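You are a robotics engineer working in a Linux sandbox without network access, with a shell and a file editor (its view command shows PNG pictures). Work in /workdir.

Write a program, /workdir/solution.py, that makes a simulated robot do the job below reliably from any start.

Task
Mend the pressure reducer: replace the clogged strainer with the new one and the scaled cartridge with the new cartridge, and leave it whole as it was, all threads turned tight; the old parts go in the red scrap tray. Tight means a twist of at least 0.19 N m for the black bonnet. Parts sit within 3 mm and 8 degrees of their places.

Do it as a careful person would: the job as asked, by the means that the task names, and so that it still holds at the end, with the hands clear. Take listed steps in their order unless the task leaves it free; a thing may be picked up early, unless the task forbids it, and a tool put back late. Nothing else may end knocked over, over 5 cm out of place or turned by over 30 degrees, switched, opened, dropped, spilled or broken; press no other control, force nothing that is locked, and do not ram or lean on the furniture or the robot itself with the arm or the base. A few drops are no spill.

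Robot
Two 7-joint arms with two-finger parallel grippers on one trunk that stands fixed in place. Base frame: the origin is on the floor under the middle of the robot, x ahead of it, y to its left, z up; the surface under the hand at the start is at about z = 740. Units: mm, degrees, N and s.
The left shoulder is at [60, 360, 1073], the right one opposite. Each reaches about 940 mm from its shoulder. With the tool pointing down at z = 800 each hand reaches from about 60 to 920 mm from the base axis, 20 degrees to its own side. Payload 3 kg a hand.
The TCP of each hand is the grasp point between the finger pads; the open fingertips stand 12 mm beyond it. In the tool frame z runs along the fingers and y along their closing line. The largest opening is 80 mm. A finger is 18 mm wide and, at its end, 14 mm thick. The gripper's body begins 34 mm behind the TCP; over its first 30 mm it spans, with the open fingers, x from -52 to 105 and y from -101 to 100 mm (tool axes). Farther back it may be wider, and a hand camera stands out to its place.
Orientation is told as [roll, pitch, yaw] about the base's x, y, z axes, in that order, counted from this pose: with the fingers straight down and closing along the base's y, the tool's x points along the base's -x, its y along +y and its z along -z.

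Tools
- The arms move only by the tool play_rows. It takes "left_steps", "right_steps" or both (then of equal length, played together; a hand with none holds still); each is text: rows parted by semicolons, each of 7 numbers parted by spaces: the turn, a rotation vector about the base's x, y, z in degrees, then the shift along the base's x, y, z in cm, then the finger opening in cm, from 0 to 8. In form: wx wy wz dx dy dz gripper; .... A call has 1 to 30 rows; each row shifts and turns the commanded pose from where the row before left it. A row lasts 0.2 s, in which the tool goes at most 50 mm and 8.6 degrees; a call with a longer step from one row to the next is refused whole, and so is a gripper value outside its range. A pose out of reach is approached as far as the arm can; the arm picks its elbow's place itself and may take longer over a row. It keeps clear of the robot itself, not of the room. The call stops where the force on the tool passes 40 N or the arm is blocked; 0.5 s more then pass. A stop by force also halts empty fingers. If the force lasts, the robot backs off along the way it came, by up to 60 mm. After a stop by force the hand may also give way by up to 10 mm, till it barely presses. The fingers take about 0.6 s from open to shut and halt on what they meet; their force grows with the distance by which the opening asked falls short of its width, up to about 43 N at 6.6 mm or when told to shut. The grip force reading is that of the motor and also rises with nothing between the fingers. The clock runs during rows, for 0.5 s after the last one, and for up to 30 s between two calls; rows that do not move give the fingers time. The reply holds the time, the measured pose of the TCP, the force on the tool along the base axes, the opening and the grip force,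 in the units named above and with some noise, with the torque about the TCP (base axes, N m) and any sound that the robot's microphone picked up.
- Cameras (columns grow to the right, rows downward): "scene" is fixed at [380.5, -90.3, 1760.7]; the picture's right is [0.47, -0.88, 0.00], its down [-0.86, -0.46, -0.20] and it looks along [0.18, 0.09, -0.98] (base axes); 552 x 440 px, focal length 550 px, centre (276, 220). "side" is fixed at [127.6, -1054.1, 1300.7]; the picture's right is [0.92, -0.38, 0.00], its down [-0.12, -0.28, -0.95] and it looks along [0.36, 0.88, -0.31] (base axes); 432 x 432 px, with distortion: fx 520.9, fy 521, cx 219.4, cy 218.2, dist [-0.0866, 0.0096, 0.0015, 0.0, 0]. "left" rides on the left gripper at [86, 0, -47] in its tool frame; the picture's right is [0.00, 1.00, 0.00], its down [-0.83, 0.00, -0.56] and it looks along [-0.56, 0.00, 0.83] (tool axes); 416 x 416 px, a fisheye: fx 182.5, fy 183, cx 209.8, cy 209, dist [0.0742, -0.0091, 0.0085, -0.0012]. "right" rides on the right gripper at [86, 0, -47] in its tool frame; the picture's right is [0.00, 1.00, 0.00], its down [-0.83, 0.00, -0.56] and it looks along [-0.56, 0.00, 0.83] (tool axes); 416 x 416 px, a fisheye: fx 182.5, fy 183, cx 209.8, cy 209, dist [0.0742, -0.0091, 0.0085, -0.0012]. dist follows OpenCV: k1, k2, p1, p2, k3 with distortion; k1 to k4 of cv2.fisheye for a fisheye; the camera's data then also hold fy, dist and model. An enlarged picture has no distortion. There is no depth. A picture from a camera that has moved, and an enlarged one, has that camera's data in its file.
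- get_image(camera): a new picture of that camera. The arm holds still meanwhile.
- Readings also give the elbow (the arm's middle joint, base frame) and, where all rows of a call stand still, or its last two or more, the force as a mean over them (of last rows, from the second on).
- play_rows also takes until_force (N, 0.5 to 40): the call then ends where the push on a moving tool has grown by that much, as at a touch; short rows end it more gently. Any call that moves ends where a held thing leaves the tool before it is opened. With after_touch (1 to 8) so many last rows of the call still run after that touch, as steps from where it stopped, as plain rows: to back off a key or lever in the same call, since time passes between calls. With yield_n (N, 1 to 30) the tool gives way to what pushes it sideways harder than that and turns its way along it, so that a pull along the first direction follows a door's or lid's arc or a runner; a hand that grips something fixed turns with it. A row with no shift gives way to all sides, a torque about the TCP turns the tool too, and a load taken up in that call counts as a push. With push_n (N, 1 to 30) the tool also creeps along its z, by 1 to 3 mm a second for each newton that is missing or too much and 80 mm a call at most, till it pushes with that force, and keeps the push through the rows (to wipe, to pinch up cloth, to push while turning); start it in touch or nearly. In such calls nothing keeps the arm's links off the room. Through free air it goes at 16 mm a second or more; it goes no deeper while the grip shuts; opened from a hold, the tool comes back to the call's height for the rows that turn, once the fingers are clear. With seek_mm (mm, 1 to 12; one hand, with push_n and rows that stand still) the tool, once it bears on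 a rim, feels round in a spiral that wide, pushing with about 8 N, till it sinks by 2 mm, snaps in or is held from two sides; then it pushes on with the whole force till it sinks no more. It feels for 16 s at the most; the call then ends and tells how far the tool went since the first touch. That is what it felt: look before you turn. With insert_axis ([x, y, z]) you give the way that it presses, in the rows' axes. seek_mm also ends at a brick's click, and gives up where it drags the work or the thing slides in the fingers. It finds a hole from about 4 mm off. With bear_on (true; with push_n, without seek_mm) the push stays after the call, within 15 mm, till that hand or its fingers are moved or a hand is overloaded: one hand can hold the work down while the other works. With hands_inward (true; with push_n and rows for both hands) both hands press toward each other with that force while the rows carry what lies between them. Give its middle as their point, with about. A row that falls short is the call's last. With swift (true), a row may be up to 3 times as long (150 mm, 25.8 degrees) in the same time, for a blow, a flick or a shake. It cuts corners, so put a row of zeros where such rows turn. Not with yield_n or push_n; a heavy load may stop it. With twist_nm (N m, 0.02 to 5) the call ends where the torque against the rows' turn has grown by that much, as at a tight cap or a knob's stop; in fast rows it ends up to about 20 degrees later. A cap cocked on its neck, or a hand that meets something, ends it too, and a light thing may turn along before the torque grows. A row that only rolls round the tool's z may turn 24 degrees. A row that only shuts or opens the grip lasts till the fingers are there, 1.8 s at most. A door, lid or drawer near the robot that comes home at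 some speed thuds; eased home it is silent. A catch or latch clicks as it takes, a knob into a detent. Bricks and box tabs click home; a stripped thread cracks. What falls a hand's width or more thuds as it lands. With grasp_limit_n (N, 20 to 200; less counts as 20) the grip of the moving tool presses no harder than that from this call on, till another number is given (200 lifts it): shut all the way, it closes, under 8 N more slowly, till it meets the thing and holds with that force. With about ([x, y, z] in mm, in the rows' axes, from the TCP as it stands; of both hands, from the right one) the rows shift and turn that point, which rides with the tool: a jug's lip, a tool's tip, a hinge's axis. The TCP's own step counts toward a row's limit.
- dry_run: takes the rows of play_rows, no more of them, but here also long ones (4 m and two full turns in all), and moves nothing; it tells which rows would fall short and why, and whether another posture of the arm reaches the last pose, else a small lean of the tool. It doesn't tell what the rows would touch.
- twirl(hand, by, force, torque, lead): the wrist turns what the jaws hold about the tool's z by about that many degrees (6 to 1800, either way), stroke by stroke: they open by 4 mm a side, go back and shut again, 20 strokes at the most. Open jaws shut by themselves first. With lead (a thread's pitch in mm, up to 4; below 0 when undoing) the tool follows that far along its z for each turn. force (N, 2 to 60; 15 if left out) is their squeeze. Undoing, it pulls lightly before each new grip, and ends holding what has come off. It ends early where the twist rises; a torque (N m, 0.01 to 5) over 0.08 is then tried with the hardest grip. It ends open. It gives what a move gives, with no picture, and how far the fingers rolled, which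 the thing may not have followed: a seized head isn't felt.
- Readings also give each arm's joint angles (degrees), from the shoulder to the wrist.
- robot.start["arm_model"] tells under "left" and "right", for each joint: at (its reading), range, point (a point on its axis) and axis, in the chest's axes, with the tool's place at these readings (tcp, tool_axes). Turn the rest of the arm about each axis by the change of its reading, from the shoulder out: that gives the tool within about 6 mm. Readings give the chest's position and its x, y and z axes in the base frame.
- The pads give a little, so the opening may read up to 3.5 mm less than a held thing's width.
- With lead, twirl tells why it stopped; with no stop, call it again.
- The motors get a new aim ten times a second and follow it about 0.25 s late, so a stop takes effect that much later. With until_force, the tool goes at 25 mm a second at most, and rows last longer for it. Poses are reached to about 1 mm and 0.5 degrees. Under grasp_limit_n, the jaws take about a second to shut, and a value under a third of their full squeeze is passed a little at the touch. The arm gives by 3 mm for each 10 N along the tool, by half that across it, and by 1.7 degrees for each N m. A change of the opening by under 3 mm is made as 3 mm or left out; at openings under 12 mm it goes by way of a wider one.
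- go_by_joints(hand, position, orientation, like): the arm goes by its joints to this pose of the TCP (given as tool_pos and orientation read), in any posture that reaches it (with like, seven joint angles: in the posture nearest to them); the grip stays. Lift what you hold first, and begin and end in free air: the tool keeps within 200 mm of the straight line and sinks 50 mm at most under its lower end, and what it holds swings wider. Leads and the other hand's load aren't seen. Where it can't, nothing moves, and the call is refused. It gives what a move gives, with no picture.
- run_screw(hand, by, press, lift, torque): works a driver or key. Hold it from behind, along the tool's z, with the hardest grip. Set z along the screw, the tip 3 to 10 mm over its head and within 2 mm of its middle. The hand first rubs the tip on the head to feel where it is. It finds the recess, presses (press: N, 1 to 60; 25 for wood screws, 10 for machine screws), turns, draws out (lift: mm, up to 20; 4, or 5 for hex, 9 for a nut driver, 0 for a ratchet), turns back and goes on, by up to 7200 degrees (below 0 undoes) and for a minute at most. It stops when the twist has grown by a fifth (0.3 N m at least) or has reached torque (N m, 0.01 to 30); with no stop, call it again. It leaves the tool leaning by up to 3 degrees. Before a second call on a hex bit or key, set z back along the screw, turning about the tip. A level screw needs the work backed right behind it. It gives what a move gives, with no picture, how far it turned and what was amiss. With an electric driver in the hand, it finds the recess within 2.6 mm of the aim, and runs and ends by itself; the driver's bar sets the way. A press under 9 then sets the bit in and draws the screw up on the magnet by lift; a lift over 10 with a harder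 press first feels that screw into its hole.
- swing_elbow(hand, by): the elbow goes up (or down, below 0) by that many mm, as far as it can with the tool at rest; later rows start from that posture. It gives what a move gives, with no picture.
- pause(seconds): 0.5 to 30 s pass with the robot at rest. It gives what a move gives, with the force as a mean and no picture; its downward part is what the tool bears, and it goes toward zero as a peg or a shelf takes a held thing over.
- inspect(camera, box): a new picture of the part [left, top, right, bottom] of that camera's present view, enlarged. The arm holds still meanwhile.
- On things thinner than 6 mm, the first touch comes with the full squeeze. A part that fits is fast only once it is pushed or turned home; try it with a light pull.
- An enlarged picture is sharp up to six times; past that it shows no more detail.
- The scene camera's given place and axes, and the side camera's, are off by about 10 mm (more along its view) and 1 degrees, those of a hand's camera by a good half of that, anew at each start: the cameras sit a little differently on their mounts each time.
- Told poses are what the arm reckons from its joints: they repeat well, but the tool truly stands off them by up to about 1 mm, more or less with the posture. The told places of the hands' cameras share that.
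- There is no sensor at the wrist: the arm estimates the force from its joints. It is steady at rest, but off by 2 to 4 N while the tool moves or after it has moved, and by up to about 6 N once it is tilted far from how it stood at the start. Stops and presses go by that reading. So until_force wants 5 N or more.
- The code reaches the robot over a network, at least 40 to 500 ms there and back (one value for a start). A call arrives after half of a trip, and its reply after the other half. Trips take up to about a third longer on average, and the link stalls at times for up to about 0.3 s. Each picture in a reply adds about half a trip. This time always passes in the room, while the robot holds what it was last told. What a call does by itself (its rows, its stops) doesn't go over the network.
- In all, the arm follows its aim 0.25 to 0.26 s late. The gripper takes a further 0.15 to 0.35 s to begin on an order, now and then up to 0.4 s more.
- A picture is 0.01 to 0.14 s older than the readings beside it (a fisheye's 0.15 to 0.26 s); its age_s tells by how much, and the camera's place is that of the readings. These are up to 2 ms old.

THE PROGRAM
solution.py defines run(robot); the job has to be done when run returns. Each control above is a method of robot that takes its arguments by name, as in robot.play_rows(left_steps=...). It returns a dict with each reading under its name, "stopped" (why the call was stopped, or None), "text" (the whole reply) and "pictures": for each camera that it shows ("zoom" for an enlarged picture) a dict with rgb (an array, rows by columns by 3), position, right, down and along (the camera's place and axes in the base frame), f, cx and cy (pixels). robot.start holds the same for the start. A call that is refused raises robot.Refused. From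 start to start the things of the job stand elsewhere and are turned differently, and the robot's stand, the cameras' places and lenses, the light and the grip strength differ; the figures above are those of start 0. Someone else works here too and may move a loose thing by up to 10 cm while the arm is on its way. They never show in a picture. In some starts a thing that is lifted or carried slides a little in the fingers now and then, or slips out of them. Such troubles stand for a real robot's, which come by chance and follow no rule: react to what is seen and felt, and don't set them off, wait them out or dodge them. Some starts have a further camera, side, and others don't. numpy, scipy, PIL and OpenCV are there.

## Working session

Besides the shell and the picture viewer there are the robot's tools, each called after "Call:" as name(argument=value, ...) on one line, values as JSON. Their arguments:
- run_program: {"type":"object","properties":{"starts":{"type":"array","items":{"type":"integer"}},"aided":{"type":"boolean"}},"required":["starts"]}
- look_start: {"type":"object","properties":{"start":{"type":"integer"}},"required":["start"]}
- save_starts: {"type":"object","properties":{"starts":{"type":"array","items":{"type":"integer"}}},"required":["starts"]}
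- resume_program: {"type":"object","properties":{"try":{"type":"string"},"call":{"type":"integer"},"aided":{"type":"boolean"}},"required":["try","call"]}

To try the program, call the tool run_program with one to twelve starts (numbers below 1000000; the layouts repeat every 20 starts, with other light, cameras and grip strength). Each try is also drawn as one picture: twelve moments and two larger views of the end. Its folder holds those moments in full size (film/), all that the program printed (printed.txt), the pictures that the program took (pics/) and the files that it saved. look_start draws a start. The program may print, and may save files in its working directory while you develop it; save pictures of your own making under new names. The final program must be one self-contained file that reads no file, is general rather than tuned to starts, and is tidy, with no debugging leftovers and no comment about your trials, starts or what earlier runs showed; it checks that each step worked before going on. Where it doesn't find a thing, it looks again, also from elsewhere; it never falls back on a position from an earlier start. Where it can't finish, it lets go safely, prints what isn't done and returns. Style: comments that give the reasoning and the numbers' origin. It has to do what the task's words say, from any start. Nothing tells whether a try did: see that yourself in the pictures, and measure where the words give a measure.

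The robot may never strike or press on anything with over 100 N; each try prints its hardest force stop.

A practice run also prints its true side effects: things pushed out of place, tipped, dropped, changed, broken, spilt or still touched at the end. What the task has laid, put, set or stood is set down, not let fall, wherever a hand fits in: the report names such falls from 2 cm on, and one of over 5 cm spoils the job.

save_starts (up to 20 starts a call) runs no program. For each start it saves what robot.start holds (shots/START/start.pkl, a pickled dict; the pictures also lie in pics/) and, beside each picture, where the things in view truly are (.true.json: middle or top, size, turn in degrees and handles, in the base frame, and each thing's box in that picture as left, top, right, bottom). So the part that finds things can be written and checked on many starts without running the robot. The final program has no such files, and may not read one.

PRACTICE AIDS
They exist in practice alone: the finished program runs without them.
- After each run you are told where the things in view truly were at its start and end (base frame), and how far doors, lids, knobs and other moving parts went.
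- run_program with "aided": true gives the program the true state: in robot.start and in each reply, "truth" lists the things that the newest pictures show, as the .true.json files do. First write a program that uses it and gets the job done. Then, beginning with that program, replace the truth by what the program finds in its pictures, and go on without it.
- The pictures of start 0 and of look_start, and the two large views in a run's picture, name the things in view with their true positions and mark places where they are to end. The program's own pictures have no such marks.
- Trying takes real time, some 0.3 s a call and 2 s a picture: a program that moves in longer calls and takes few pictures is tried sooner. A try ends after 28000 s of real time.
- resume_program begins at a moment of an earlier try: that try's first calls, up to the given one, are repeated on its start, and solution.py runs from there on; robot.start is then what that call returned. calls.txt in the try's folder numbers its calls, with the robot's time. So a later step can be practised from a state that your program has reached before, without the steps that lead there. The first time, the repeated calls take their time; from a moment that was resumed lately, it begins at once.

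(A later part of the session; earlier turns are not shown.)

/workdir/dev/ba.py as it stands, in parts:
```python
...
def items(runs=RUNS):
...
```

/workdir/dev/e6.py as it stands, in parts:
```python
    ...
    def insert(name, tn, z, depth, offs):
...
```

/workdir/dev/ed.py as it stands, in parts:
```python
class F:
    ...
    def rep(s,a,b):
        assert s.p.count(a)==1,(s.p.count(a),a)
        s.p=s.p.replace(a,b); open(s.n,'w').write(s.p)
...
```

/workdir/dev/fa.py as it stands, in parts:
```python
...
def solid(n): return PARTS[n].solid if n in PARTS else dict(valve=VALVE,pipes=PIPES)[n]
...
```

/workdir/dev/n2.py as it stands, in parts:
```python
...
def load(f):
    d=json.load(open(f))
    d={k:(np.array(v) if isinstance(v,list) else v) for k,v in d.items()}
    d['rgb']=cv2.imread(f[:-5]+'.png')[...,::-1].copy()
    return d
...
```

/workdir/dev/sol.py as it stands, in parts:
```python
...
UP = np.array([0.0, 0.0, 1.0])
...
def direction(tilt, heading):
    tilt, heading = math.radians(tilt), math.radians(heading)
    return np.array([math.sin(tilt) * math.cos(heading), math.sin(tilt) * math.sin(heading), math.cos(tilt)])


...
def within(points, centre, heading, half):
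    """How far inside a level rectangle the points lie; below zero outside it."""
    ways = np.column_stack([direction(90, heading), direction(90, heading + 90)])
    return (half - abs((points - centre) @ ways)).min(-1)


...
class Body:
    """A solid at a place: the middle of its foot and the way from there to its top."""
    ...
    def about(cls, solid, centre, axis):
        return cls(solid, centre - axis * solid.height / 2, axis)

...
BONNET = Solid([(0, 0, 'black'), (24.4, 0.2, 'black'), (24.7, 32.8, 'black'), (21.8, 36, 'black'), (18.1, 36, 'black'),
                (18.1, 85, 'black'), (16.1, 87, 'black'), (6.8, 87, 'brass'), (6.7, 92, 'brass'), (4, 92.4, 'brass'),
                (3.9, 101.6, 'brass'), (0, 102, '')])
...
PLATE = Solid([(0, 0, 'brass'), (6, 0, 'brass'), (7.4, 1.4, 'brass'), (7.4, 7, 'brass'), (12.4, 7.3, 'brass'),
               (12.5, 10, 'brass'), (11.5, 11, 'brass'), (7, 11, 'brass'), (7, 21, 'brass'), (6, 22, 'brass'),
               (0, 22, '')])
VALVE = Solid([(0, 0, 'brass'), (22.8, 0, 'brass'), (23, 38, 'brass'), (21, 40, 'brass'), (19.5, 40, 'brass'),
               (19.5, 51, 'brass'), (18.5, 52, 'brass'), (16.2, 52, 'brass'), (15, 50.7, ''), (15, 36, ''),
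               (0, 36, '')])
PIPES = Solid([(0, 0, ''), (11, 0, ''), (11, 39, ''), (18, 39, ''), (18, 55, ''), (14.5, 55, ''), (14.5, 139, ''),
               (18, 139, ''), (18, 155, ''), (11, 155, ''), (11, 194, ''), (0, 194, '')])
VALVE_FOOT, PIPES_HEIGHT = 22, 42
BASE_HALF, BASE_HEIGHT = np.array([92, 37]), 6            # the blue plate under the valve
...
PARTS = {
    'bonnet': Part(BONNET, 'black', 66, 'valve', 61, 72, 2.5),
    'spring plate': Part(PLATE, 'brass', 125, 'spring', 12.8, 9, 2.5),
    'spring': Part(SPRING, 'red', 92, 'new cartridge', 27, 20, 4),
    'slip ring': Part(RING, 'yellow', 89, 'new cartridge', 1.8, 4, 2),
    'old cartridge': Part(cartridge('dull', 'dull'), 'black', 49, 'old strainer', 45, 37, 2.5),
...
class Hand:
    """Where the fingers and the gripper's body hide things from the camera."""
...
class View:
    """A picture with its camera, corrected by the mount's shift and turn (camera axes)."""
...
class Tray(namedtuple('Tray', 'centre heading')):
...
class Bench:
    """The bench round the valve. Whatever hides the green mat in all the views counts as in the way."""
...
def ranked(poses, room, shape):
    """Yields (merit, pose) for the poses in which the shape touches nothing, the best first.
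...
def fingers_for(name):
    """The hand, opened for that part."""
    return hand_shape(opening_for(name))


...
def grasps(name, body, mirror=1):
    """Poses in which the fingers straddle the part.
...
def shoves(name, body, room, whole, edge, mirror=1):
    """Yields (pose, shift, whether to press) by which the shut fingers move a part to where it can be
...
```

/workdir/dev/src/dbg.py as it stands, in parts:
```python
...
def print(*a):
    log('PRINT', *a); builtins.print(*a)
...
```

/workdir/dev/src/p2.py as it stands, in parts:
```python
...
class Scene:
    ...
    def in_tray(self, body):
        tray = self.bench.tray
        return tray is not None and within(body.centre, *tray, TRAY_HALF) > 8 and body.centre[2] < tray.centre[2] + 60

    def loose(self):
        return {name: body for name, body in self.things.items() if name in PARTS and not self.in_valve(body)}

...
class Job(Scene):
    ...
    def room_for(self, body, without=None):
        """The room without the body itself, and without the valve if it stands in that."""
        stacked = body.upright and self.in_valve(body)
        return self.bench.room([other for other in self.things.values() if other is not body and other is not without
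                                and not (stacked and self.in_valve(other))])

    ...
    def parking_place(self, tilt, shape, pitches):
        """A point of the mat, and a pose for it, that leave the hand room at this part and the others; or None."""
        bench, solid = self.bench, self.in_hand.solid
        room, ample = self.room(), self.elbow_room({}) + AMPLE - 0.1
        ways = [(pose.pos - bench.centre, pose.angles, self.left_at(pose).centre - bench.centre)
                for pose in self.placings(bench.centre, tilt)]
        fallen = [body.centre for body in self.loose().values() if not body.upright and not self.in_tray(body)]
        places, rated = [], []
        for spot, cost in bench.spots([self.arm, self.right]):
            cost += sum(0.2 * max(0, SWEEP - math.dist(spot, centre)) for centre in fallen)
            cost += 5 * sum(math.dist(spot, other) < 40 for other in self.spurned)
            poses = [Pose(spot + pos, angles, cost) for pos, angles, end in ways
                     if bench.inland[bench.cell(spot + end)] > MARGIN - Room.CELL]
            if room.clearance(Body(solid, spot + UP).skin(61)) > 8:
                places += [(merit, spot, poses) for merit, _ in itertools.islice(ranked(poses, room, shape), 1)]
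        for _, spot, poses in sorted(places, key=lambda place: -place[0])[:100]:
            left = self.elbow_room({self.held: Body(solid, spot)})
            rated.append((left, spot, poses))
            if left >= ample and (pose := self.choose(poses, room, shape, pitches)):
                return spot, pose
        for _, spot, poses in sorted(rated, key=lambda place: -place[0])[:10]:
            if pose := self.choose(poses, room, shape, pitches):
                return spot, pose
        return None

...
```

```bash
cd /workdir; cat dev/src/dbg.py; sed -n 1,200p dev/src/p1.py
```

```text
# ---- development only
import pickle, builtins, time, traceback
np.set_printoptions(suppress=True)
_log = open('log.txt', 'w')
_data = []
_truth = {}
_state = {}
TN = {'bonnet': 'black bonnet', 'spring': 'red valve spring', 'spring plate': 'brass spring plate', 'slip ring': 'yellow slip ring',
      'old cartridge': 'scaled cartridge', 'old strainer': 'clogged strainer', 'new strainer': 'new strainer', 'new cartridge': 'new cartridge'}
def log(*a):
    builtins.print('%6.1f' % _state.get('t', 0), *[np.round(x, 1) if isinstance(x, np.ndarray) else round(x, 2) if isinstance(x, float) else x for x in a], file=_log, flush=True)
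def print(*a):
    log('PRINT', *a); builtins.print(*a)
class Spy:
    def __init__(s, robot):
        s._r = robot; s.start = robot.start; s.Refused = robot.Refused; s.note(robot.start)
    def note(s, r):
        _state['t'] = r.get('time', _state.get('t', 0))
        for t in r.get('truth', []) or []: _truth[t['name']] = t
    def __getattr__(s, k):
        f = getattr(s._r, k)
        def call(**kw):
            r = f(**kw); s.note(r)
            if k in ('play_rows', 'pause'):
                extra = [e for e in r['text'].split('chest axes')[1].split('\n')[1:] if 'stops so far' not in e]
                sd = _state['job'].arm.side
                if extra: log('     >>', r[sd + '_tool_pos'], r[sd + '_orientation'], r[sd + '_finger_gap'], r[sd + '_wrist_force'], [e[:110] for e in extra])
            if k == 'dry_run' and 'every row' not in r['text']: log('     dry', r['text'][:120])
            return r
        return call
def _wrap(cls, name, after=None, before=None):
    f = getattr(cls, name)
    def g(self, *a, **k):
        if before: before(self, *a, **k)
        t0 = time.process_time()
        r = f(self, *a, **k)
        _state['cpu'] = time.process_time() - t0
        if after: after(self, r, *a, **k)
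        return r
    setattr(cls, name, g)
def _keep(job, view, pic):
    p = dict(pic); p['rgb'] = cv2.imencode('.png', p['rgb'])[1]
    a = job.arm
    _data.append(dict(tag=_state.get('tag', ''), t=_state.get('t'), pic=p, pos=a.pos.copy(), rot=a.rot.copy(), gap=float(a.gap), truth=dict(_truth), mount=a.mount.copy(), mat=a.mat, side=a.side,
                      things={n: (b.foot, b.axis) for n, b in job.things.items()}, held=job.held, carried=(job.carried().foot, job.carried().axis) if job.held else None, fits=[]))
    view.index = len(_data) - 1
_wrap(Scene, 'view', _keep)
_fit = fit
def fit(view, guess, others, span, tilt=0.01):
    b, sc = _fit(view, guess, others, span, tilt)
    if not hasattr(view, 'index'): return b, sc
    n = [k for k, p in PARTS.items() if p.solid is guess.solid] or ['valve']
    t = _truth.get(TN.get(n[0]))
    if _state.get('quiet'): return b, sc
    return _note(view, guess, b, sc, 'fit')
_identify = identify
def identify(view, guess, others):
    _state['quiet'] = True
    try: b, sc = _identify(view, guess, others)
    finally: _state['quiet'] = False
    return _note(view, guess, b, sc, 'idn')
def _note(view, guess, b, sc, what):
    n = [k for k, p in PARTS.items() if p.solid is guess.solid] or ['valve']
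    t = _truth.get(TN.get(n[0]))
    log('    %s #%d' % (what, view.index), n[0], 'sc', float(sc), 'foot', b.foot, 'tilt', round(b.tilt, 1), *(('hd', round(math.degrees(math.atan2(b.axis[1], b.axis[0])))) if b.tilt > 12 else ()), 'shift', b.centre - guess.centre,
        *(('err', b.centre - t['centre'], t['tilt']) if t else ()))
    _data[view.index]['fits'].append((n[0], guess.foot, guess.axis, b.foot, b.axis, sc))
    return b, sc
for _n in ('pick', 'find', 'park', 'scrap', 'fit', 'feel_bench', 'tighten', 'unscrew', 'release', 'recover', 'lower', 'find_tray', 'confirm', 'recheck', 'shove'):
    def _b(job, *a, _n=_n):
        _state['tag'] = '%s %s' % ('find' if _n == 'confirm' else _n, a[0] if a and isinstance(a[0], str) else job.held); log(_state['tag'].upper() if _n in ('pick', 'find', 'recover') else '  confirm' if _n == 'confirm' else '  ' + _state['tag'], job.arm.side[0], job.arm.pos, job.arm.angles, float(job.arm.gap))
    _wrap(Job, _n, before=_b)
_wrap(Job, 'parking_place', lambda job, r, tilt, shape, p: log('  spot', 'tilt', round(tilt), *((r[0] - job.bench.centre, r[1].angles) if r else ('NONE',)), 'then', p, 'cpu', _state['cpu']))
_wrap(Job, 'find', lambda job, r, n, reg: log('  found', r, 'cpu', _state['cpu']))
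_wrap(Job, 'find_tray', lambda job, r: log('  tray', job.bench.tray.centre, float(job.bench.tray.heading % 180), *((_truth['scrap']['top'], (_truth['scrap']['yaw'] + 90) % 180) if 'scrap' in _truth else ())))
_wrap(Job, 'survey', lambda job, r: log('SURVEY', job.bench.centre, 'mount', np.round(job.right.mount, 2).tolist(), np.round(job.left.mount, 2).tolist(), 'pipes', job.bench.pipe_heading))
_wrap(Job, 'lower', lambda job, r, *a: log('  short by', float(r)))
_wrap(Job, 'choose', lambda job, r, poses, room, shape, *a: r and log('    chose', r.pos, r.angles, 'cost', float(r.cost), 'clear', room.clearance(r.pos + shape @ attitude(r.angles).T)))
_wrap(Job, 'plan_pick', lambda job, r, n: r[0] != n and log('  PLAN', r[0]))
_wrap(Arm, 'unwind', before=lambda arm: abs(arm.joints[4]) > 90 and log('  UNWIND', arm.joints))
_wrap(Arm, 'go', lambda arm, r, *a, **k: log('      twist', float(arm.torque[2])) if k.get('swing') == 3 else None)
_mend = Job.mend
def mend(self):
    try: _mend(self)
    except (GiveUp, Trouble): raise
    except Exception: log(traceback.format_exc()); raise
Job.mend = mend
_run = run
_Job = Job
def Job(robot):
    _state['job'] = _Job(robot); return _state['job']
def run(robot):
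    try:
        _run(Spy(robot))
    except Exception:
        log(traceback.format_exc()); builtins.print(traceback.format_exc()[-600:])
    finally:
        j = _state['job']
        pickle.dump(_data, open('data.pkl', 'wb'))
        if j.bench: pickle.dump(dict(centre=j.bench.centre, bare=j.bench.mat & ~j.bench.clutter, heights=j.bench.room(j.things.values()).grown[..., 0]), open('bench.pkl', 'wb'))
        for n, t in TN.items():
            if t in _truth: log('END', n, _truth[t]['centre'], _truth[t]['tilt'])
_wrap(_Job, 'route', lambda job, r, goal: log('  route', job.held, job.arm.aim - job.bench.centre, *[p - job.bench.centre for p in r], goal.pos - job.bench.centre, 'yaw', job.arm.aim_angles[2], goal.angles[2], 'edge', job.bench.edge - job.bench.centre[0], 'cpu', _state['cpu']))
"""Mends the pressure reducer by the hand cameras and by touch.

The leaflet gives the order: bonnet, spring plate, spring and slip ring come off and are stood on the
mat, the old cartridge and strainer go in the scrap tray, and the valve is built up again with the new
ones. The right arm does the work; the left one only fetches what has got out of its reach.

One routine finds all the parts, on the bench and in the fingers: colour gives a rough place, and the
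edges of the known shape give the exact one. A step only counts as done once its part has been seen
as the step should leave it. A part that slips out or is moved is looked for, stood up and taken again.

Units are mm, degrees and N. Places are in the base frame; a "height" counts from the bench top.
"""
import contextlib
import functools
import heapq
import itertools
import math
from collections import namedtuple

import cv2
import numpy as np
from scipy import ndimage, optimize
from scipy.sparse import csgraph
from scipy.spatial.transform import Rotation

UP = np.array([0.0, 0.0, 1.0])
DOWN = np.diag([-1.0, 1.0, -1.0])   # the tool's axes at orientation [0, 0, 0]
NOMINAL_BENCH = 740.0               # from the task; it only starts the search and is then measured


class Trouble(Exception):
    """A step went wrong in a way that a new look and another go can mend."""


class OutOfReach(Trouble):
    """The arm fell short of where it was sent."""


class GiveUp(Exception):
    """The job can't be finished."""


def unit(v):
    return v / np.maximum(np.linalg.norm(v, axis=-1, keepdims=True), 1e-9)


def turn(degrees):
    return Rotation.from_rotvec(degrees, degrees=True).as_matrix()


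def attitude(angles):
    """The tool's axes for [roll, pitch, yaw]."""
    return Rotation.from_euler('xyz', angles, degrees=True).as_matrix() @ DOWN


def frame(axis):
    """Some right-handed axes whose third is the given one."""
    x = unit(np.cross([0, 1, 0] if abs(axis[1]) < 0.9 else [1, 0, 0], axis))
    return np.column_stack([x, np.cross(axis, x), axis])


def direction(tilt, heading):
    tilt, heading = math.radians(tilt), math.radians(heading)
    return np.array([math.sin(tilt) * math.cos(heading), math.sin(tilt) * math.sin(heading), math.cos(tilt)])


def angle(a, b):
    return math.degrees(math.acos(np.clip(a @ b, -1, 1)))


def lattice(*axes):
    return np.stack(np.meshgrid(*axes, indexing='ij'), -1).reshape(-1, len(axes))


def within(points, centre, heading, half):
    """How far inside a level rectangle the points lie; below zero outside it."""
    ways = np.column_stack([direction(90, heading), direction(90, heading + 90)])
    return (half - abs((points - centre) @ ways)).min(-1)


def disc(radius):
    return cv2.getStructuringElement(cv2.MORPH_ELLIPSE, (2 * int(radius) + 1,) * 2)


def sample(image, uv):
    """The image between its pixels, zero outside. remap limits a map's sides, hence the folding."""
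    flat = uv.reshape(-1, 2).astype(np.float32)
    folded = np.pad(flat, ((0, 1024 - len(flat) % 1024), (0, 0))).reshape(-1, 1024, 2)
    values = cv2.remap(image, folded, None, cv2.INTER_LINEAR)
    return values.reshape(-1, *image.shape[2:])[:len(flat)].reshape(*uv.shape[:-1], *image.shape[2:])


# ------------------------------------------------------------------------------------------ parts

# Ranges of log(red / green), log(blue / green) and log(brightest), each counted from the mat's own
# colour, which takes out the lamp and the camera's cast. They span each paint from light to shade.
COLOURS = {
    'green': [((-0.5, 0.13), (-0.8, 0.16), (-1.1, 0.6))],
    'black': [((-9, 9), (-9, 9), (-9, -0.55)), ((0.14, 0.5), (-0.35, 0.5), (-9, 0.1))],   # and its grey sheen
    'brass': [((0.27, 0.66), (-9, -0.25), (-1.2, 9)), ((0.3, 0.66), (-9, 0.05), (0.8, 9))],   # and its pale glare
    'yellow': [((0.3, 0.6), (-9, -0.4), (-0.8, 9))],
    'red': [((0.8, 9), (-1.1, 0.4), (-1.2, 9))],
    'brown': [((0.52, 0.95), (-1.3, -0.05), (-1.3, 0.65))],
    'white': [((0.13, 0.42), (-0.1, 0.32), (0.05, 9))],
    'blue': [((-9, 0.2), (0.38, 9), (-1.4, 9))],
    'dull': [((-0.3, 0.5), (-0.9, 0.3), (-1.0, 9))],   # mesh and scale, which look much like the mat
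}


class Solid:
    """A turned shape. The outline runs from the foot up the outside as (radius, z, colour to the next).
    If it only stands in for a finer shape, guises holds that at its different turns."""

    CELL = 0.2
    CLARITY = 1.0   # how much of its edges shows at best

    def __init__(self, outline, guises=None):
        self.rz, self.guises = np.array([corner[:2] for corner in outline], float), guises or [self]
        self.radius, self.height = self.rz.max(0)
        section = np.zeros((int(self.height / self.CELL) + 5, int(self.radius / self.CELL) + 4), np.uint8)
        cv2.fillPoly(section, [np.round(self.rz / self.CELL + [0, 1]).astype(np.int32)], 1)
        # Shrunk by a cell, so that a point on the skin does not hide itself.
        self.section = cv2.erode(section, np.ones((3, 3), np.uint8), borderType=cv2.BORDER_REFLECT) > 0
        skin, paint = [], []
        for (*start, colour), (*end, _) in zip(outline, outline[1:]):
            for r, z in np.linspace(start, end, int(math.dist(start, end) / 0.6) + 2):
                skin.append(self.circle(r, z, 0.6))
                paint += [colour] * len(skin[-1])
        self.skin, self.paint = np.vstack(skin), np.array(paint)
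        self.colours = sorted(set(paint) - {''})

    @staticmethod
    def circle(r, z, step):
        around = np.linspace(0, 2 * math.pi, int(2 * math.pi * r / step), endpoint=False)
        return np.column_stack([r * np.cos(around), r * np.sin(around), np.full(len(around), z)])

    def inside(self, points):
        rows, columns = self.section.shape
        r = np.minimum(np.hypot(points[..., 0], points[..., 1]) / self.CELL + 0.5, columns - 1)
        z = np.clip(points[..., 2] / self.CELL + 1.5, 0, rows - 1)
        return self.section[z.astype(int), r.astype(int)]

    def rest(self, axis):
        """How high its middle lies when it touches a level top with its axis so."""
        r, z = self.rz.T
        return np.max(r * math.hypot(*axis[:2]) - (z - self.height / 2) * axis[2])

    def edges(self, eye, step):
        """Points and tangents of its rims, and of its flanks as seen from the eye (own axes)."""
        points = [self.circle(r, z, step) for r, z in self.rz]
        tangents = [unit(np.cross(UP, rim)) for rim in points]
        bearing, away = math.atan2(eye[1], eye[0]), math.hypot(eye[0], eye[1])
        for (r0, z0), (r1, z1) in zip(self.rz, self.rz[1:]):
            if z1 - z0 < 2:
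                continue
            reach = r0 + (r1 - r0) / (z1 - z0) * (eye[2] - z0)
            if abs(reach) < away:
                for side in (bearing + math.acos(reach / away), bearing - math.acos(reach / away)):
                    ends = np.array([[r * math.cos(side), r * math.sin(side), z] for r, z in ((r0, z0), (r1, z1))])
                    points.append(np.linspace(*ends, int((z1 - z0) / step) + 2)[1:-1])
                    tangents.append(np.tile(unit(ends[1] - ends[0]), (len(points[-1]), 1)))
        return np.vstack(points), np.vstack(tangents)

    @functools.cache
    def template(self, polar):
        """Its look from far off at this angle to its axis, as (colour, places, weight of each).

        Places lie along and across the axis from its middle. Each colour counts for the part where
        it belongs and against it just outside, so that a big patch of that colour scores little.
        """
        points = self.skin - [0, 0, self.height / 2]
        order = np.argsort(points @ direction(polar, 0))
        half = int(math.hypot(self.radius, self.height / 2)) + 8
        cells = np.round(np.column_stack([points @ direction(polar - 90, 0), points[:, 1]])).astype(int) + half
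        picture = np.full((2 * half + 1,) * 2, '-', self.paint.dtype)
        picture[tuple(cells[order].T)] = self.paint[order]
        gap, nearest = ndimage.distance_transform_edt(picture == '-', return_indices=True)
        inner = {c: np.argwhere(picture == c) for c in self.colours if np.sum(picture == c) > 25}
        total = sum(math.sqrt(len(cells)) for cells in inner.values())
        marks = []
        for colour, cells in inner.items():
            outer = np.argwhere((gap > 1.5) & (gap < 5) & (picture[tuple(nearest)] == colour))
            share = math.sqrt(len(cells)) / total
            for places, weight in ((cells, share), (outer, -0.7 * share)):
                if len(places) > 10 and (weight > 0 or colour != 'dull'):
                    places = np.random.default_rng(0).permutation(places)[:40] - half
                    marks.append((colour, places.astype(np.float32), weight / len(places)))
        return marks


class Coil(Solid):
    """The spring's wire, with its end at a share of a turn: seven turns, of which the outer ones are closed."""

    OUTLINE = [(0, 0, 'red'), (12, 0.5, 'red'), (12, 39.5, 'red'), (8.6, 40, ''), (8.6, 1, ''), (0, 1, '')]
    MIDDLE, WIRE, TURNS, HEIGHTS = 10.3, 1.8, (0, 0.75, 6.25, 7), (2, 3.8, 36.2, 38)
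    CLARITY = 0.8   # many of its edges are red on red

    def __init__(self, share):
        super().__init__(self.OUTLINE)
        self.share = share
```

```bash
cd /workdir; ls dev/*.py | tr '\n' ' '; echo; cat dev/build.sh; sed -n 200,330p dev/src/p1.py
```

```text
dev/a1.py dev/ab.py dev/b1.py dev/b2.py dev/b3.py dev/ba.py dev/ba2.py dev/c1.py dev/c2.py dev/c3.py dev/clean_031.py dev/clean_034.py dev/clean_036.py dev/clean_042.py dev/clean_049.py dev/clean_054.py dev/col.py dev/data.py dev/drops.py dev/drops2.py dev/e1.py dev/e10.py dev/e2.py dev/e3.py dev/e4.py dev/e5.py dev/e6.py dev/e7.py dev/e8.py dev/e9.py dev/ed.py dev/fa.py dev/g1.py dev/g2.py dev/g3.py dev/g4.py dev/g5.py dev/g6.py dev/hough.py dev/idn.py dev/lib0.py dev/maps.py dev/models.py dev/mont.py dev/moves.py dev/n1.py dev/n10.py dev/n11.py dev/n12.py dev/n13.py dev/n14.py dev/n2.py dev/n3.py dev/n4.py dev/n5.py dev/n6.py dev/n7.py dev/n8.py dev/n9.py dev/p1_old.py dev/p1_v2.py dev/p1_v3.py dev/p1_v4.py dev/p1_v5.py dev/p1_v6.py dev/p1_v7.py dev/p1_v8.py dev/p2_old.py dev/p2_v10.py dev/p2_v2.py dev/p2_v3.py dev/p2_v4.py dev/p2_v5.py dev/p2_v6.py dev/p2_v7.py dev/p2_v8.py dev/p2_v9.py dev/s1.py dev/s2.py dev/s3.py dev/s4.py dev/s5.py dev/s6.py dev/s7.py dev/s8.py dev/sh2.py dev/show.py dev/sol.py dev/summ.py dev/t1.py dev/t10.py dev/t2.py dev/t3.py dev/t4.py dev/t5.py dev/t6.py dev/t7.py dev/t8.py dev/t9.py dev/vis.py 
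#!/bin/sh
cd /workdir/dev/src
if [ "$1" = clean ]; then cat p1.py p2.py > /workdir/solution.py; else cat p1.py p2.py dbg.py $1 > /workdir/solution.py; fi
cat p1.py p2.py > /workdir/dev/sol.py
python -m py_compile /workdir/solution.py && python -m pyflakes /workdir/dev/sol.py 2>/dev/null
        self.share = share

    def wire(self, turns):
        around = 2 * math.pi * (turns + self.share)
        return np.stack([self.MIDDLE * np.cos(around), self.MIDDLE * np.sin(around),
                         np.interp(turns, self.TURNS, self.HEIGHTS)], -1)

    def inside(self, points):
        inside = abs(np.hypot(points[..., 0], points[..., 1]) - self.MIDDLE) < self.WIRE
        x, y, z = points[inside].T
        share = np.arctan2(y, x) / (2 * math.pi) - self.share
        turns = np.clip(share + np.round(np.interp(z, self.HEIGHTS, self.TURNS) - share), 0, self.TURNS[-1])
        inside[inside] = np.linalg.norm(points[inside] - self.wire(turns), axis=-1) < self.WIRE - self.CELL
        return inside

    def edges(self, eye, step):
        turns = np.arange(0, self.TURNS[-1], step / (2 * math.pi * self.MIDDLE))
        middle = self.wire(turns)
        tangents = unit(self.wire(turns + 0.001) - middle)
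        aside = self.WIRE * unit(np.cross(tangents, eye - middle))
        return np.vstack([middle + aside, middle - aside]), np.vstack([tangents, tangents])


class Body:
    """A solid at a place: the middle of its foot and the way from there to its top."""

    def __init__(self, solid, foot, axis=UP):
        self.solid, self.foot, self.axis = solid, np.array(foot, float), np.array(axis, float)
        self.rot = frame(self.axis)
        self.centre = self.foot + self.axis * solid.height / 2
        self.tilt = angle(self.axis, UP)
        self.upright = self.tilt < 12

    @classmethod
    def about(cls, solid, centre, axis):
        return cls(solid, centre - axis * solid.height / 2, axis)

    def inside(self, points):
        return self.solid.inside((points - self.foot) @ self.rot)

    def skin(self, every):
        return self.foot + self.solid.skin[::every] @ self.rot.T

    def nudged(self, change):
        """Shifted by the first three numbers and tipped about its middle by the last two."""
        return Body.about(self.solid, self.centre + change[:3], turn(self.rot[:, :2] @ change[3:]) @ self.axis)

    def carried(self, rot, shift):
        return Body(self.solid, rot @ self.foot + shift, rot @ self.axis)

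    def shaped(self, solid):
        return Body(solid, self.foot, self.axis)

    def reversed(self):
        return Body.about(self.solid, self.centre, -self.axis)

    def toppled(self):
        """How it lies once it has fallen the way it leans. From 45 degrees on, where it is past its
        tipping point, it goes whichever way lowers its middle, and it turns on its rims without sliding."""
        heading = math.degrees(math.atan2(self.axis[1], self.axis[0]))
        heights = np.array([self.solid.rest(direction(tilt, heading)) for tilt in range(181)])
        start = round(self.tilt)
        end = max(start, 45)
        for step in (1, -1):
            while 0 <= end + step <= 180 and heights[end + step] < heights[end]:
                end += step
        ahead, up = math.radians(heights[:end].sum() - heights[:start].sum()), heights[end] - heights[start]
        return Body.about(self.solid, self.centre + direction(90, heading) * ahead + UP * up, direction(end, heading))


# The outlines were measured in enlarged pictures from the hand camera, to about 0.2 mm.
def strainer(mesh, flange):
    return Solid([(0, 0, mesh), (14.2, 1.1, mesh), (14.2, 30, flange), (19, 30.3, flange), (19, 38.6, flange),
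                  (13.3, 39, flange), (12.1, 37.8, ''), (12.1, 30, ''), (0, 30, '')])


def cartridge(barrel, metal):
    return Solid([(0, 0, barrel), (11.6, 1.5, barrel), (11.6, 34, 'black'), (19, 34.5, 'black'), (19, 39.5, 'black'),
                  (13.9, 40, metal), (14, 42, metal), (13, 43, metal), (7.6, 43, metal), (7.6, 57.5, metal),
                  (6.1, 59, metal), (0, 59, '')])


BONNET = Solid([(0, 0, 'black'), (24.4, 0.2, 'black'), (24.7, 32.8, 'black'), (21.8, 36, 'black'), (18.1, 36, 'black'),
                (18.1, 85, 'black'), (16.1, 87, 'black'), (6.8, 87, 'brass'), (6.7, 92, 'brass'), (4, 92.4, 'brass'),
                (3.9, 101.6, 'brass'), (0, 102, '')])
RING = Solid([(14.5, 0.7, 'yellow'), (19, 0.4, 'yellow'), (19, 7.6, 'yellow'), (15.3, 8, 'yellow'),
              (14.5, 7.2, 'yellow'), (14.5, 0.7, '')])
SPRING = Solid(Coil.OUTLINE, [Coil(eighth / 8) for eighth in range(8)])
PLATE = Solid([(0, 0, 'brass'), (6, 0, 'brass'), (7.4, 1.4, 'brass'), (7.4, 7, 'brass'), (12.4, 7.3, 'brass'),
               (12.5, 10, 'brass'), (11.5, 11, 'brass'), (7, 11, 'brass'), (7, 21, 'brass'), (6, 22, 'brass'),
               (0, 22, '')])
VALVE = Solid([(0, 0, 'brass'), (22.8, 0, 'brass'), (23, 38, 'brass'), (21, 40, 'brass'), (19.5, 40, 'brass'),
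               (19.5, 51, 'brass'), (18.5, 52, 'brass'), (16.2, 52, 'brass'), (15, 50.7, ''), (15, 36, ''),
               (0, 36, '')])
PIPES = Solid([(0, 0, ''), (11, 0, ''), (11, 39, ''), (18, 39, ''), (18, 55, ''), (14.5, 55, ''), (14.5, 139, ''),
               (18, 139, ''), (18, 155, ''), (11, 155, ''), (11, 194, ''), (0, 194, '')])
VALVE_FOOT, PIPES_HEIGHT = 22, 42
BASE_HALF, BASE_HEIGHT = np.array([92, 37]), 6            # the blue plate under the valve
TRAY_HALF, TRAY_HEIGHT, TRAY_FLOOR = np.array([57.5, 45]), 28, 4
THREAD_PITCH, THREAD_LENGTH = 2, 7

# key: the colour that it is sought by. seat: the height of its foot in the whole valve, and onto: what
# guides it there. hold: how far up from its foot the fingers end, 2 mm over what is wider or under it.
# waist: where it is taken when it has fallen over. doubt: how far off a measured height may be.
Part = namedtuple('Part', 'solid key seat onto hold waist doubt')
PARTS = {
    'bonnet': Part(BONNET, 'black', 66, 'valve', 61, 72, 2.5),
    'spring plate': Part(PLATE, 'brass', 125, 'spring', 12.8, 9, 2.5),
    'spring': Part(SPRING, 'red', 92, 'new cartridge', 27, 20, 4),
    'slip ring': Part(RING, 'yellow', 89, 'new cartridge', 1.8, 4, 2),
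    'old cartridge': Part(cartridge('dull', 'dull'), 'black', 49, 'old strainer', 45, 37, 2.5),
    'old strainer': Part(strainer('brown', 'brown'), 'brown', 44, 'valve', 32, 34, 2.5),
    'new strainer': Part(strainer('dull', 'white'), 'white', 44, 'valve', 32, 34, 2.5),
    'new cartridge': Part(cartridge('blue', 'brass'), 'black', 49, 'new strainer', 45, 37, 2.5),
}
OLD, NEW = ('old cartridge', 'old strainer'), ('new strainer', 'new cartridge')
REVERSIBLE = ('spring', 'slip ring')


def attitudes(tilts, step):
    """Axes that stand upright, on their heads, and at these tilts all round, that many degrees apart."""
    return [UP, -UP, *(direction(tilt, heading) for tilt in tilts
                       for heading in np.arange(0, 360, step / math.sin(math.radians(tilt))))]


# By their outlines the parts come to rest at tilts of 50 to 120 degrees; less, if they lean on something.
FEW_AXES, MANY_AXES = attitudes((50, 80, 100, 120), 30), attitudes((10, 21, 35, 50, 65, 79, 93, 107, 120), 6)


# ----------------------------------------------------------------------------------------- vision
```

View /workdir/runs/058_start2368/film/11_2110s.png

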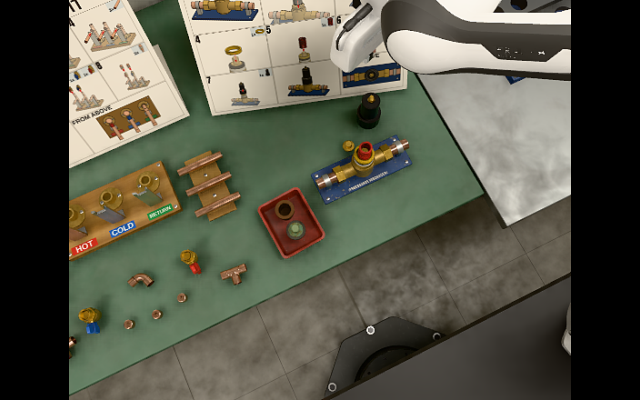

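```bash
cd /workdir/dev; cat n14.py | head -50; grep -l "Bench(" *.py | grep -v "clean\|p2_\|sol" | tr '\n' ' '
```

```text
import pickle,sys
from sol import *
D=pickle.load(open('/workdir/runs/057_start2369/data.pkl','rb'))
def mk(d):
    p=dict(d['pic']); p['rgb']=cv2.imdecode(p['rgb'],1)
    return View(p,d['mount'],Hand(d['pos'],d['rot'],d['gap']),d['mat'])
true=np.array([510,-242,757.]); S=PARTS['new strainer'].solid
for i,d in enumerate(D):
    for n,gf,ga,bf,ba,sc in d['fits']:
        if i>66 and n=='new strainer' and math.dist(Body(S,bf,ba).centre,true)<30:
            v=mk(d); b=Body(S,gf,ga); out=[(b.centre-true).round()]
            for _ in range(3):
                b,s=identify(v,b,[]); out.append((round(float(s),2),(b.centre-true).round(),round(b.tilt)))
            print(i,*out)
v=mk(D[79])
best=max((fit(v,Body.about(S,true,direction(80,h)),[],np.diag([4,4,4]),6) for h in range(0,360,15)),key=lambda r:r[1]); print(best[1],best[0].centre,best[0].axis,v.likeness(best[0],[]))
n12.py n5.py n7.py n8.py 
```

```bash
cd /workdir/dev; cat n12.py | head -40; grep -n "SURVEY\|tray" ../runs/058_start2368/log.txt | head -4 | cut -c1-200
```

```text
import pickle, collections
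from sol import *
cases=pickle.load(open('n11.pkl','rb'))
def mk(d):
    p=dict(d['pic']); p['rgb']=cv2.imdecode(p['rgb'],1)
    return View(p,d['mount'],Hand(d['pos'],d['rot'],d['gap']),d['mat'])
def setup(c):
    bench=Bench(c['centre'],[mk(d) for d in c['first']]); bench.tray=Tray(np.array([*c['scrap']['top'][:2],740.]),c['scrap']['yaw']+90)
    bench.clutter &= within(bench.ground, *bench.tray, TRAY_HALF) < -14
    bench.clutter &= bench.ground[...,1]>c['centre'][1]+200
    ground=bench.ground.copy(); ground[...,2]=bench.room([],clutter=0).grown[...,0]
    ground=ground[bench.top&~ndimage.binary_dilation(bench.clutter, disc(2))&(ground[...,2]<bench.level+10)]
    bodies={n:Body(PARTS[n].solid,*fa) for n,fa in c['ds'][0]['things'].items() if n in PARTS}
    for b in bodies.values():
        if b.centre[2]<795 and math.dist(b.centre[:2],c['centre'][:2])>15: ground=ground[np.linalg.norm((ground-b.centre)[:,:2],axis=1)>b.solid.radius]
    if c['name']=='spring': ground=ground[within(ground,*bench.tray,TRAY_HALF)<-8]
    return bench,ground
if __name__=='__main__':
  for c in cases:
    bench,ground=setup(c); part=PARTS[c['name']]; out=[]
    for d in c['ds'][:3]:
        v=mk(d); r=[]
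        for g in (ground[bench.mat[bench.cell(ground)]],ground[np.linalg.norm((ground-c['near'])[:,:2],axis=1)<130]):
            bs=suggestions(v,part,g,FEW_AXES,30)
            r.append(next((i for i,b in enumerate(bs) if math.dist(b.centre[:2],c['true'][:2])<20),99))
        out.append(tuple(r))
    if min(o[0] for o in out)>0: print(c['run'],c['name'],(c['true']-c['centre']).round(),round(math.dist(c['true'][:2],c['near'][:2])),out,flush=True)
19:  95.1   find_tray None r [ 621.1  -86.2 1038.2] [ 0.   0.  -0.1] 80.0
20:  95.1   tray [493.7  93.1 738.5] 3.48 [491.0, 93.0, 744.0] 4.0
35: 149.4 SURVEY [535.3 -85.3 740.2] mount [-4.57, 3.37, -20.06, 0.13, -0.32, -0.09] [3.15, 2.57, -3.29, -0.15, 0.42, 0.28] pipes 89
141: 610.5   find_tray old cartridge r [470.2  92.3 848. ] [0.  0.  4.6] 14.2
```

```bash
cd /workdir/dev; cat > q1.py <<'E'
import pickle, time
from sol import *
D=pickle.load(open('../runs/058_start2368/data.pkl','rb'))
def mk(d):
    p=dict(d['pic']); p['rgb']=cv2.imdecode(p['rgb'],1)
    return View(p,d['mount'],Hand(d['pos'],d['rot'],d['gap']),d['mat'])
first=[d for d in D if d['side']=='right' and 'model' in d['pic'] and d['t']<96][-4:]
centre=np.array([535.3,-85.3,740.2])
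bench=Bench(centre,[mk(d) for d in first]); bench.tray=Tray(np.array([491.,93,740.]),4.)
bench.clutter &= bench.ground[...,1]>centre[1]+230
seated=lambda n:Body(PARTS[n].solid,centre+UP*PARTS[n].seat)
base=[Body(VALVE, centre + UP * VALVE_FOOT),Body.about(PIPES, centre + UP * PIPES_HEIGHT, direction(90, bench.pipe_heading))]
order=['new strainer','new cartridge','slip ring','spring','spring plate','bonnet']
if __name__=='__main__':
  for k,n in enumerate(order):
    for label,stack in (('built',order[:k]),('empty',[])):
        room=bench.room(base+[seated(o) for o in stack]); out=[]
        for h in range(0,360,30):
            for r in range(40,200,5):
                spot=centre+r*direction(90,h)
                if within(spot,centre,bench.pipe_heading,BASE_HALF)>-PARTS[n].solid.radius*.6: continue
                if next(ranked(grasps(n,Body(PARTS[n].solid,spot)),room,fingers_for(n)),None): break
            out.append(r)
        print(n,label,out,flush=True)
  b=Body(PLATE,[590,-82.5,740.2])
  for label,stack in (('built',order[:4]),('empty',[])):
    for extra in ([],[Body(BONNET,[631,-149,740.2])]):
        things=base+[seated(o) for o in stack]+extra
        room,whole=bench.room(things),bench.room(things+[b])
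        print(label,len(extra),next(ranked(grasps('spring plate',b),room,fingers_for('spring plate')),None),next(shoves('spring plate',b,room,whole,bench.edge),None))
E
python q1.py
```

```text
new strainer built [50, 60, 100, 105, 95, 60, 50, 60, 100, 105, 95, 60]
new strainer empty [50, 60, 100, 105, 95, 60, 50, 60, 100, 105, 95, 60]
new cartridge built [50, 60, 100, 105, 95, 60, 50, 60, 100, 105, 95, 60]
new cartridge empty [50, 60, 100, 105, 95, 60, 50, 60, 100, 105, 95, 60]
slip ring built [75, 65, 100, 105, 95, 60, 50, 60, 100, 105, 95, 75]
slip ring empty [75, 65, 100, 105, 95, 60, 50, 60, 100, 105, 95, 75]
spring built [45, 55, 95, 100, 90, 55, 45, 55, 95, 100, 90, 55]
spring empty [45, 55, 95, 100, 90, 55, 45, 55, 95, 100, 90, 55]
spring plate built [65, 60, 95, 100, 90, 55, 50, 55, 95, 100, 90, 60]
spring plate empty [45, 55, 95, 100, 90, 55, 45, 55, 95, 100, 90, 55]
bonnet built [55, 65, 110, 110, 105, 60, 55, 65, 110, 110, 105, 60]
bonnet empty [55, 65, 110, 110, 105, 60, 55, 65, 110, 110, 105, 60]
built 0 None (Pose(pos=array([595.72483554, -84.29617874, 773.2       ]), angles=array([  0,   0, -40]), cost=0.0), array([ 4.82962913e+01, -1.29409523e+01,  3.06161700e-15]), True)
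built 1 None None
empty 0 (1.986832980505139, Pose(pos=array([591.14699151, -82.70224555, 768.36937006]), angles=array([  0,  15, -10]), cost=7.499999999999999)) (Pose(pos=array([595.72483554, -84.29617874, 773.2       ]), angles=array([  0,   0, -40]), cost=0.0), array([3.0000000e+01, 0.0000000e+00, 1.8369702e-15]), True)
empty 1 (-7.5, Pose(pos=array([591.05556372, -82.99221745, 768.36937006]), angles=array([  0,  15, -25]), cost=7.5)) (Pose(pos=array([597.57101296, -77.02809697, 772.47631145]), angles=array([ 0, 20, 50]), cost=2.0), array([2.59807621e+01, 1.50000000e+01, 1.83697020e-15]), True)
```

```bash
cd /workdir/dev; cp src/p1.py p1_v9.py; cp src/p2.py p2_v11.py; cat > /tmp/e.py <<'E'
import sys; sys.path.insert(0,'/workdir/dev')
from ed import F
f=F('p2.py')
f.rep("""        fallen = [body.centre for body in self.loose().values() if not body.upright and not self.in_tray(body)]
        places, rated = [], []
""","""        # A part that lies, or has to be pushed free, needs the room of a leaning hand.
        awkward = [body.centre for name, body in self.loose().items() if not self.in_tray(body)
                   and not (body.upright and any(ranked(grasps(name, body), self.room_for(body), fingers_for(name))))]
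        places, rated = [], []
""")
f.rep("for centre in fallen)","for centre in awkward)")
E
python /tmp/e.py; cat ed.py; ./build.sh clean; awk 'length>120' sol.py; diff p2_v11.py src/p2.py; cat src/x9.py; cat src/x7.py; grep -n "" ../runs/058_start2368/calls.txt | awk -F: 'NR>=1' | grep -n " 101[0-9]\.\| 10[0-2][0-9]\." | head
```

```text
class F:
    def __init__(s,n): s.n='/workdir/dev/src/'+n; s.p=open(s.n).read()
    def rep(s,a,b):
        assert s.p.count(a)==1,(s.p.count(a),a)
        s.p=s.p.replace(a,b); open(s.n,'w').write(s.p)
    def span(s,a,b,new):
        i=s.p.index(a); j=s.p.index(b,i)
        s.p=s.p[:i]+new+s.p[j:]; open(s.n,'w').write(s.p)
764c764,766
<         fallen = [body.centre for body in self.loose().values() if not body.upright and not self.in_tray(body)]
---
>         # A part that lies, or has to be pushed free, needs the room of a leaning hand.
>         awkward = [body.centre for name, body in self.loose().items() if not self.in_tray(body)
>                    and not (body.upright and any(ranked(grasps(name, body), self.room_for(body), fingers_for(name))))]
767c769
<             cost += sum(0.2 * max(0, SWEEP - math.dist(spot, centre)) for centre in fallen)
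---
>             cost += sum(0.2 * max(0, SWEEP - math.dist(spot, centre)) for centre in awkward)


def run(robot):
    arm = Arm(robot, 'right')

    def truth():
        r = robot.get_image(camera='right')
        for t in r['truth'] if isinstance(r['truth'], list) else r['truth'].get('things', r['truth']):
            if 'bonnet' in str(t):
                return t
        return r['truth']

    print(truth())
    arm.opening = 60
    arm.go([535, -135, 1000], [0, 0, 90])
    arm.go([535, -135, 879], [0, 0, 90], step=6, until_force=8)
    print(arm.pos, truth())
    arm.go(angles=[0, 0, 96], swing=3)
    arm.go(angles=[0, 0, 90], swing=3)
    idle = arm.torque[2]
    arm.grip(0, grasp_limit_n=200)
    for yaw in range(87, 20, -3):
        arm.go(angles=[0, 0, yaw], swing=3)
        print(yaw, round(arm.torque[2] - idle, 3), truth())
    arm.grip(60)
    print(truth())

# topples each part on purpose at a random place and heading, and lets the program stand it up
def topple(job, name, rng):
    global grasps
    g, arm = grasps, job.arm
    _state['tag'] = 'topple'
    body = job.things[name]
    if name in OLD: return
    grasps = lambda *a: [p for p in g(*a) if p.angles[1] == -28]
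    try:
        if not job.grasp(name): return log('NO TOPPLE', name)
        job.pick(name)
    finally: grasps = g
    room, shape = job.room(), job.setting_shape()
    spots = [s for s, _ in job.bench.spots([arm]) if job.bench.inland[job.bench.cell(s)] > 75]
    for _ in range(600):
        spot = spots[rng.integers(len(spots))]; ang = np.array([0, rng.choice([15, 25, 40]), rng.uniform(-55, 185)])
        rot = attitude(ang); b = job.in_hand.carried(rot, 0)
        pos = spot + [-b.foot[0], -b.foot[1], b.solid.rest(b.axis) - b.centre[2] + 1.5]
        t = job.in_hand.carried(rot, pos).toppled()
        if room.clearance(pos + shape @ rot.T) >= 4 and room.clearance(t.skin(61) + UP) >= 8 and job.bench.inland[job.bench.cell(t.centre)] > 60 and arm.reaches(pos, ang, pos[2] + 100): break
    else: return log('NO PLACE', name)
    job.bring_over(Pose(pos, ang, 0)); arm.go(pos, step=3, until_force=6)
    b = job.carried(); arm.grip(opening_for(name)); job.held = None; job.lost[name] = b
    arm.rise(pos[2] + 70)
    log('SLIP! toppled', name, spot - job.bench.centre, ang)
_work = _Job.work_through
def work_through(job, steps):
    if steps is not REBUILD: return _work(job, steps)
    rng = np.random.default_rng(int(job.bench.centre[0] * 10) + SEED)
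    for name in rng.permutation(['bonnet', 'spring plate', 'spring plate', 'spring', 'new cartridge', 'new strainer']):
        name = str(name)
        try: topple(job, name, rng)
        except Trouble as t: log('TROUBLE', t); job.recover()
        _state['goes'] = 0
        _work(job, [('take off', name)])
        log('STOOD', name, 'goes', _state['goes'])
    raise GiveUp('test over')
_Job.work_through = work_through
_wrap(_Job, 'plan_pick', before=lambda job, n: _state.update(goes=_state.get('goes', 0) + 1))
SEED = 1
510:510:510 1000.4 s play_rows
511:511:511 1006.5 s play_rows
512:512:512 1007.0 s inspect
513:513:513 1010.8 s play_rows
514:514:514 1012.5 s play_rows
515:515:515 1014.2 s play_rows
516:516:516 1014.7 s inspect
517:517:517 1017.5 s dry_run
518:518:518 1017.9 s dry_run
519:519:519 1024.8 s play_rows
```

```bash
cd /workdir/dev; ./build.sh x8.py; tail -1 ../solution.py
```

```text
SEED, RATE, MOST = 13, 0.25, 4
```

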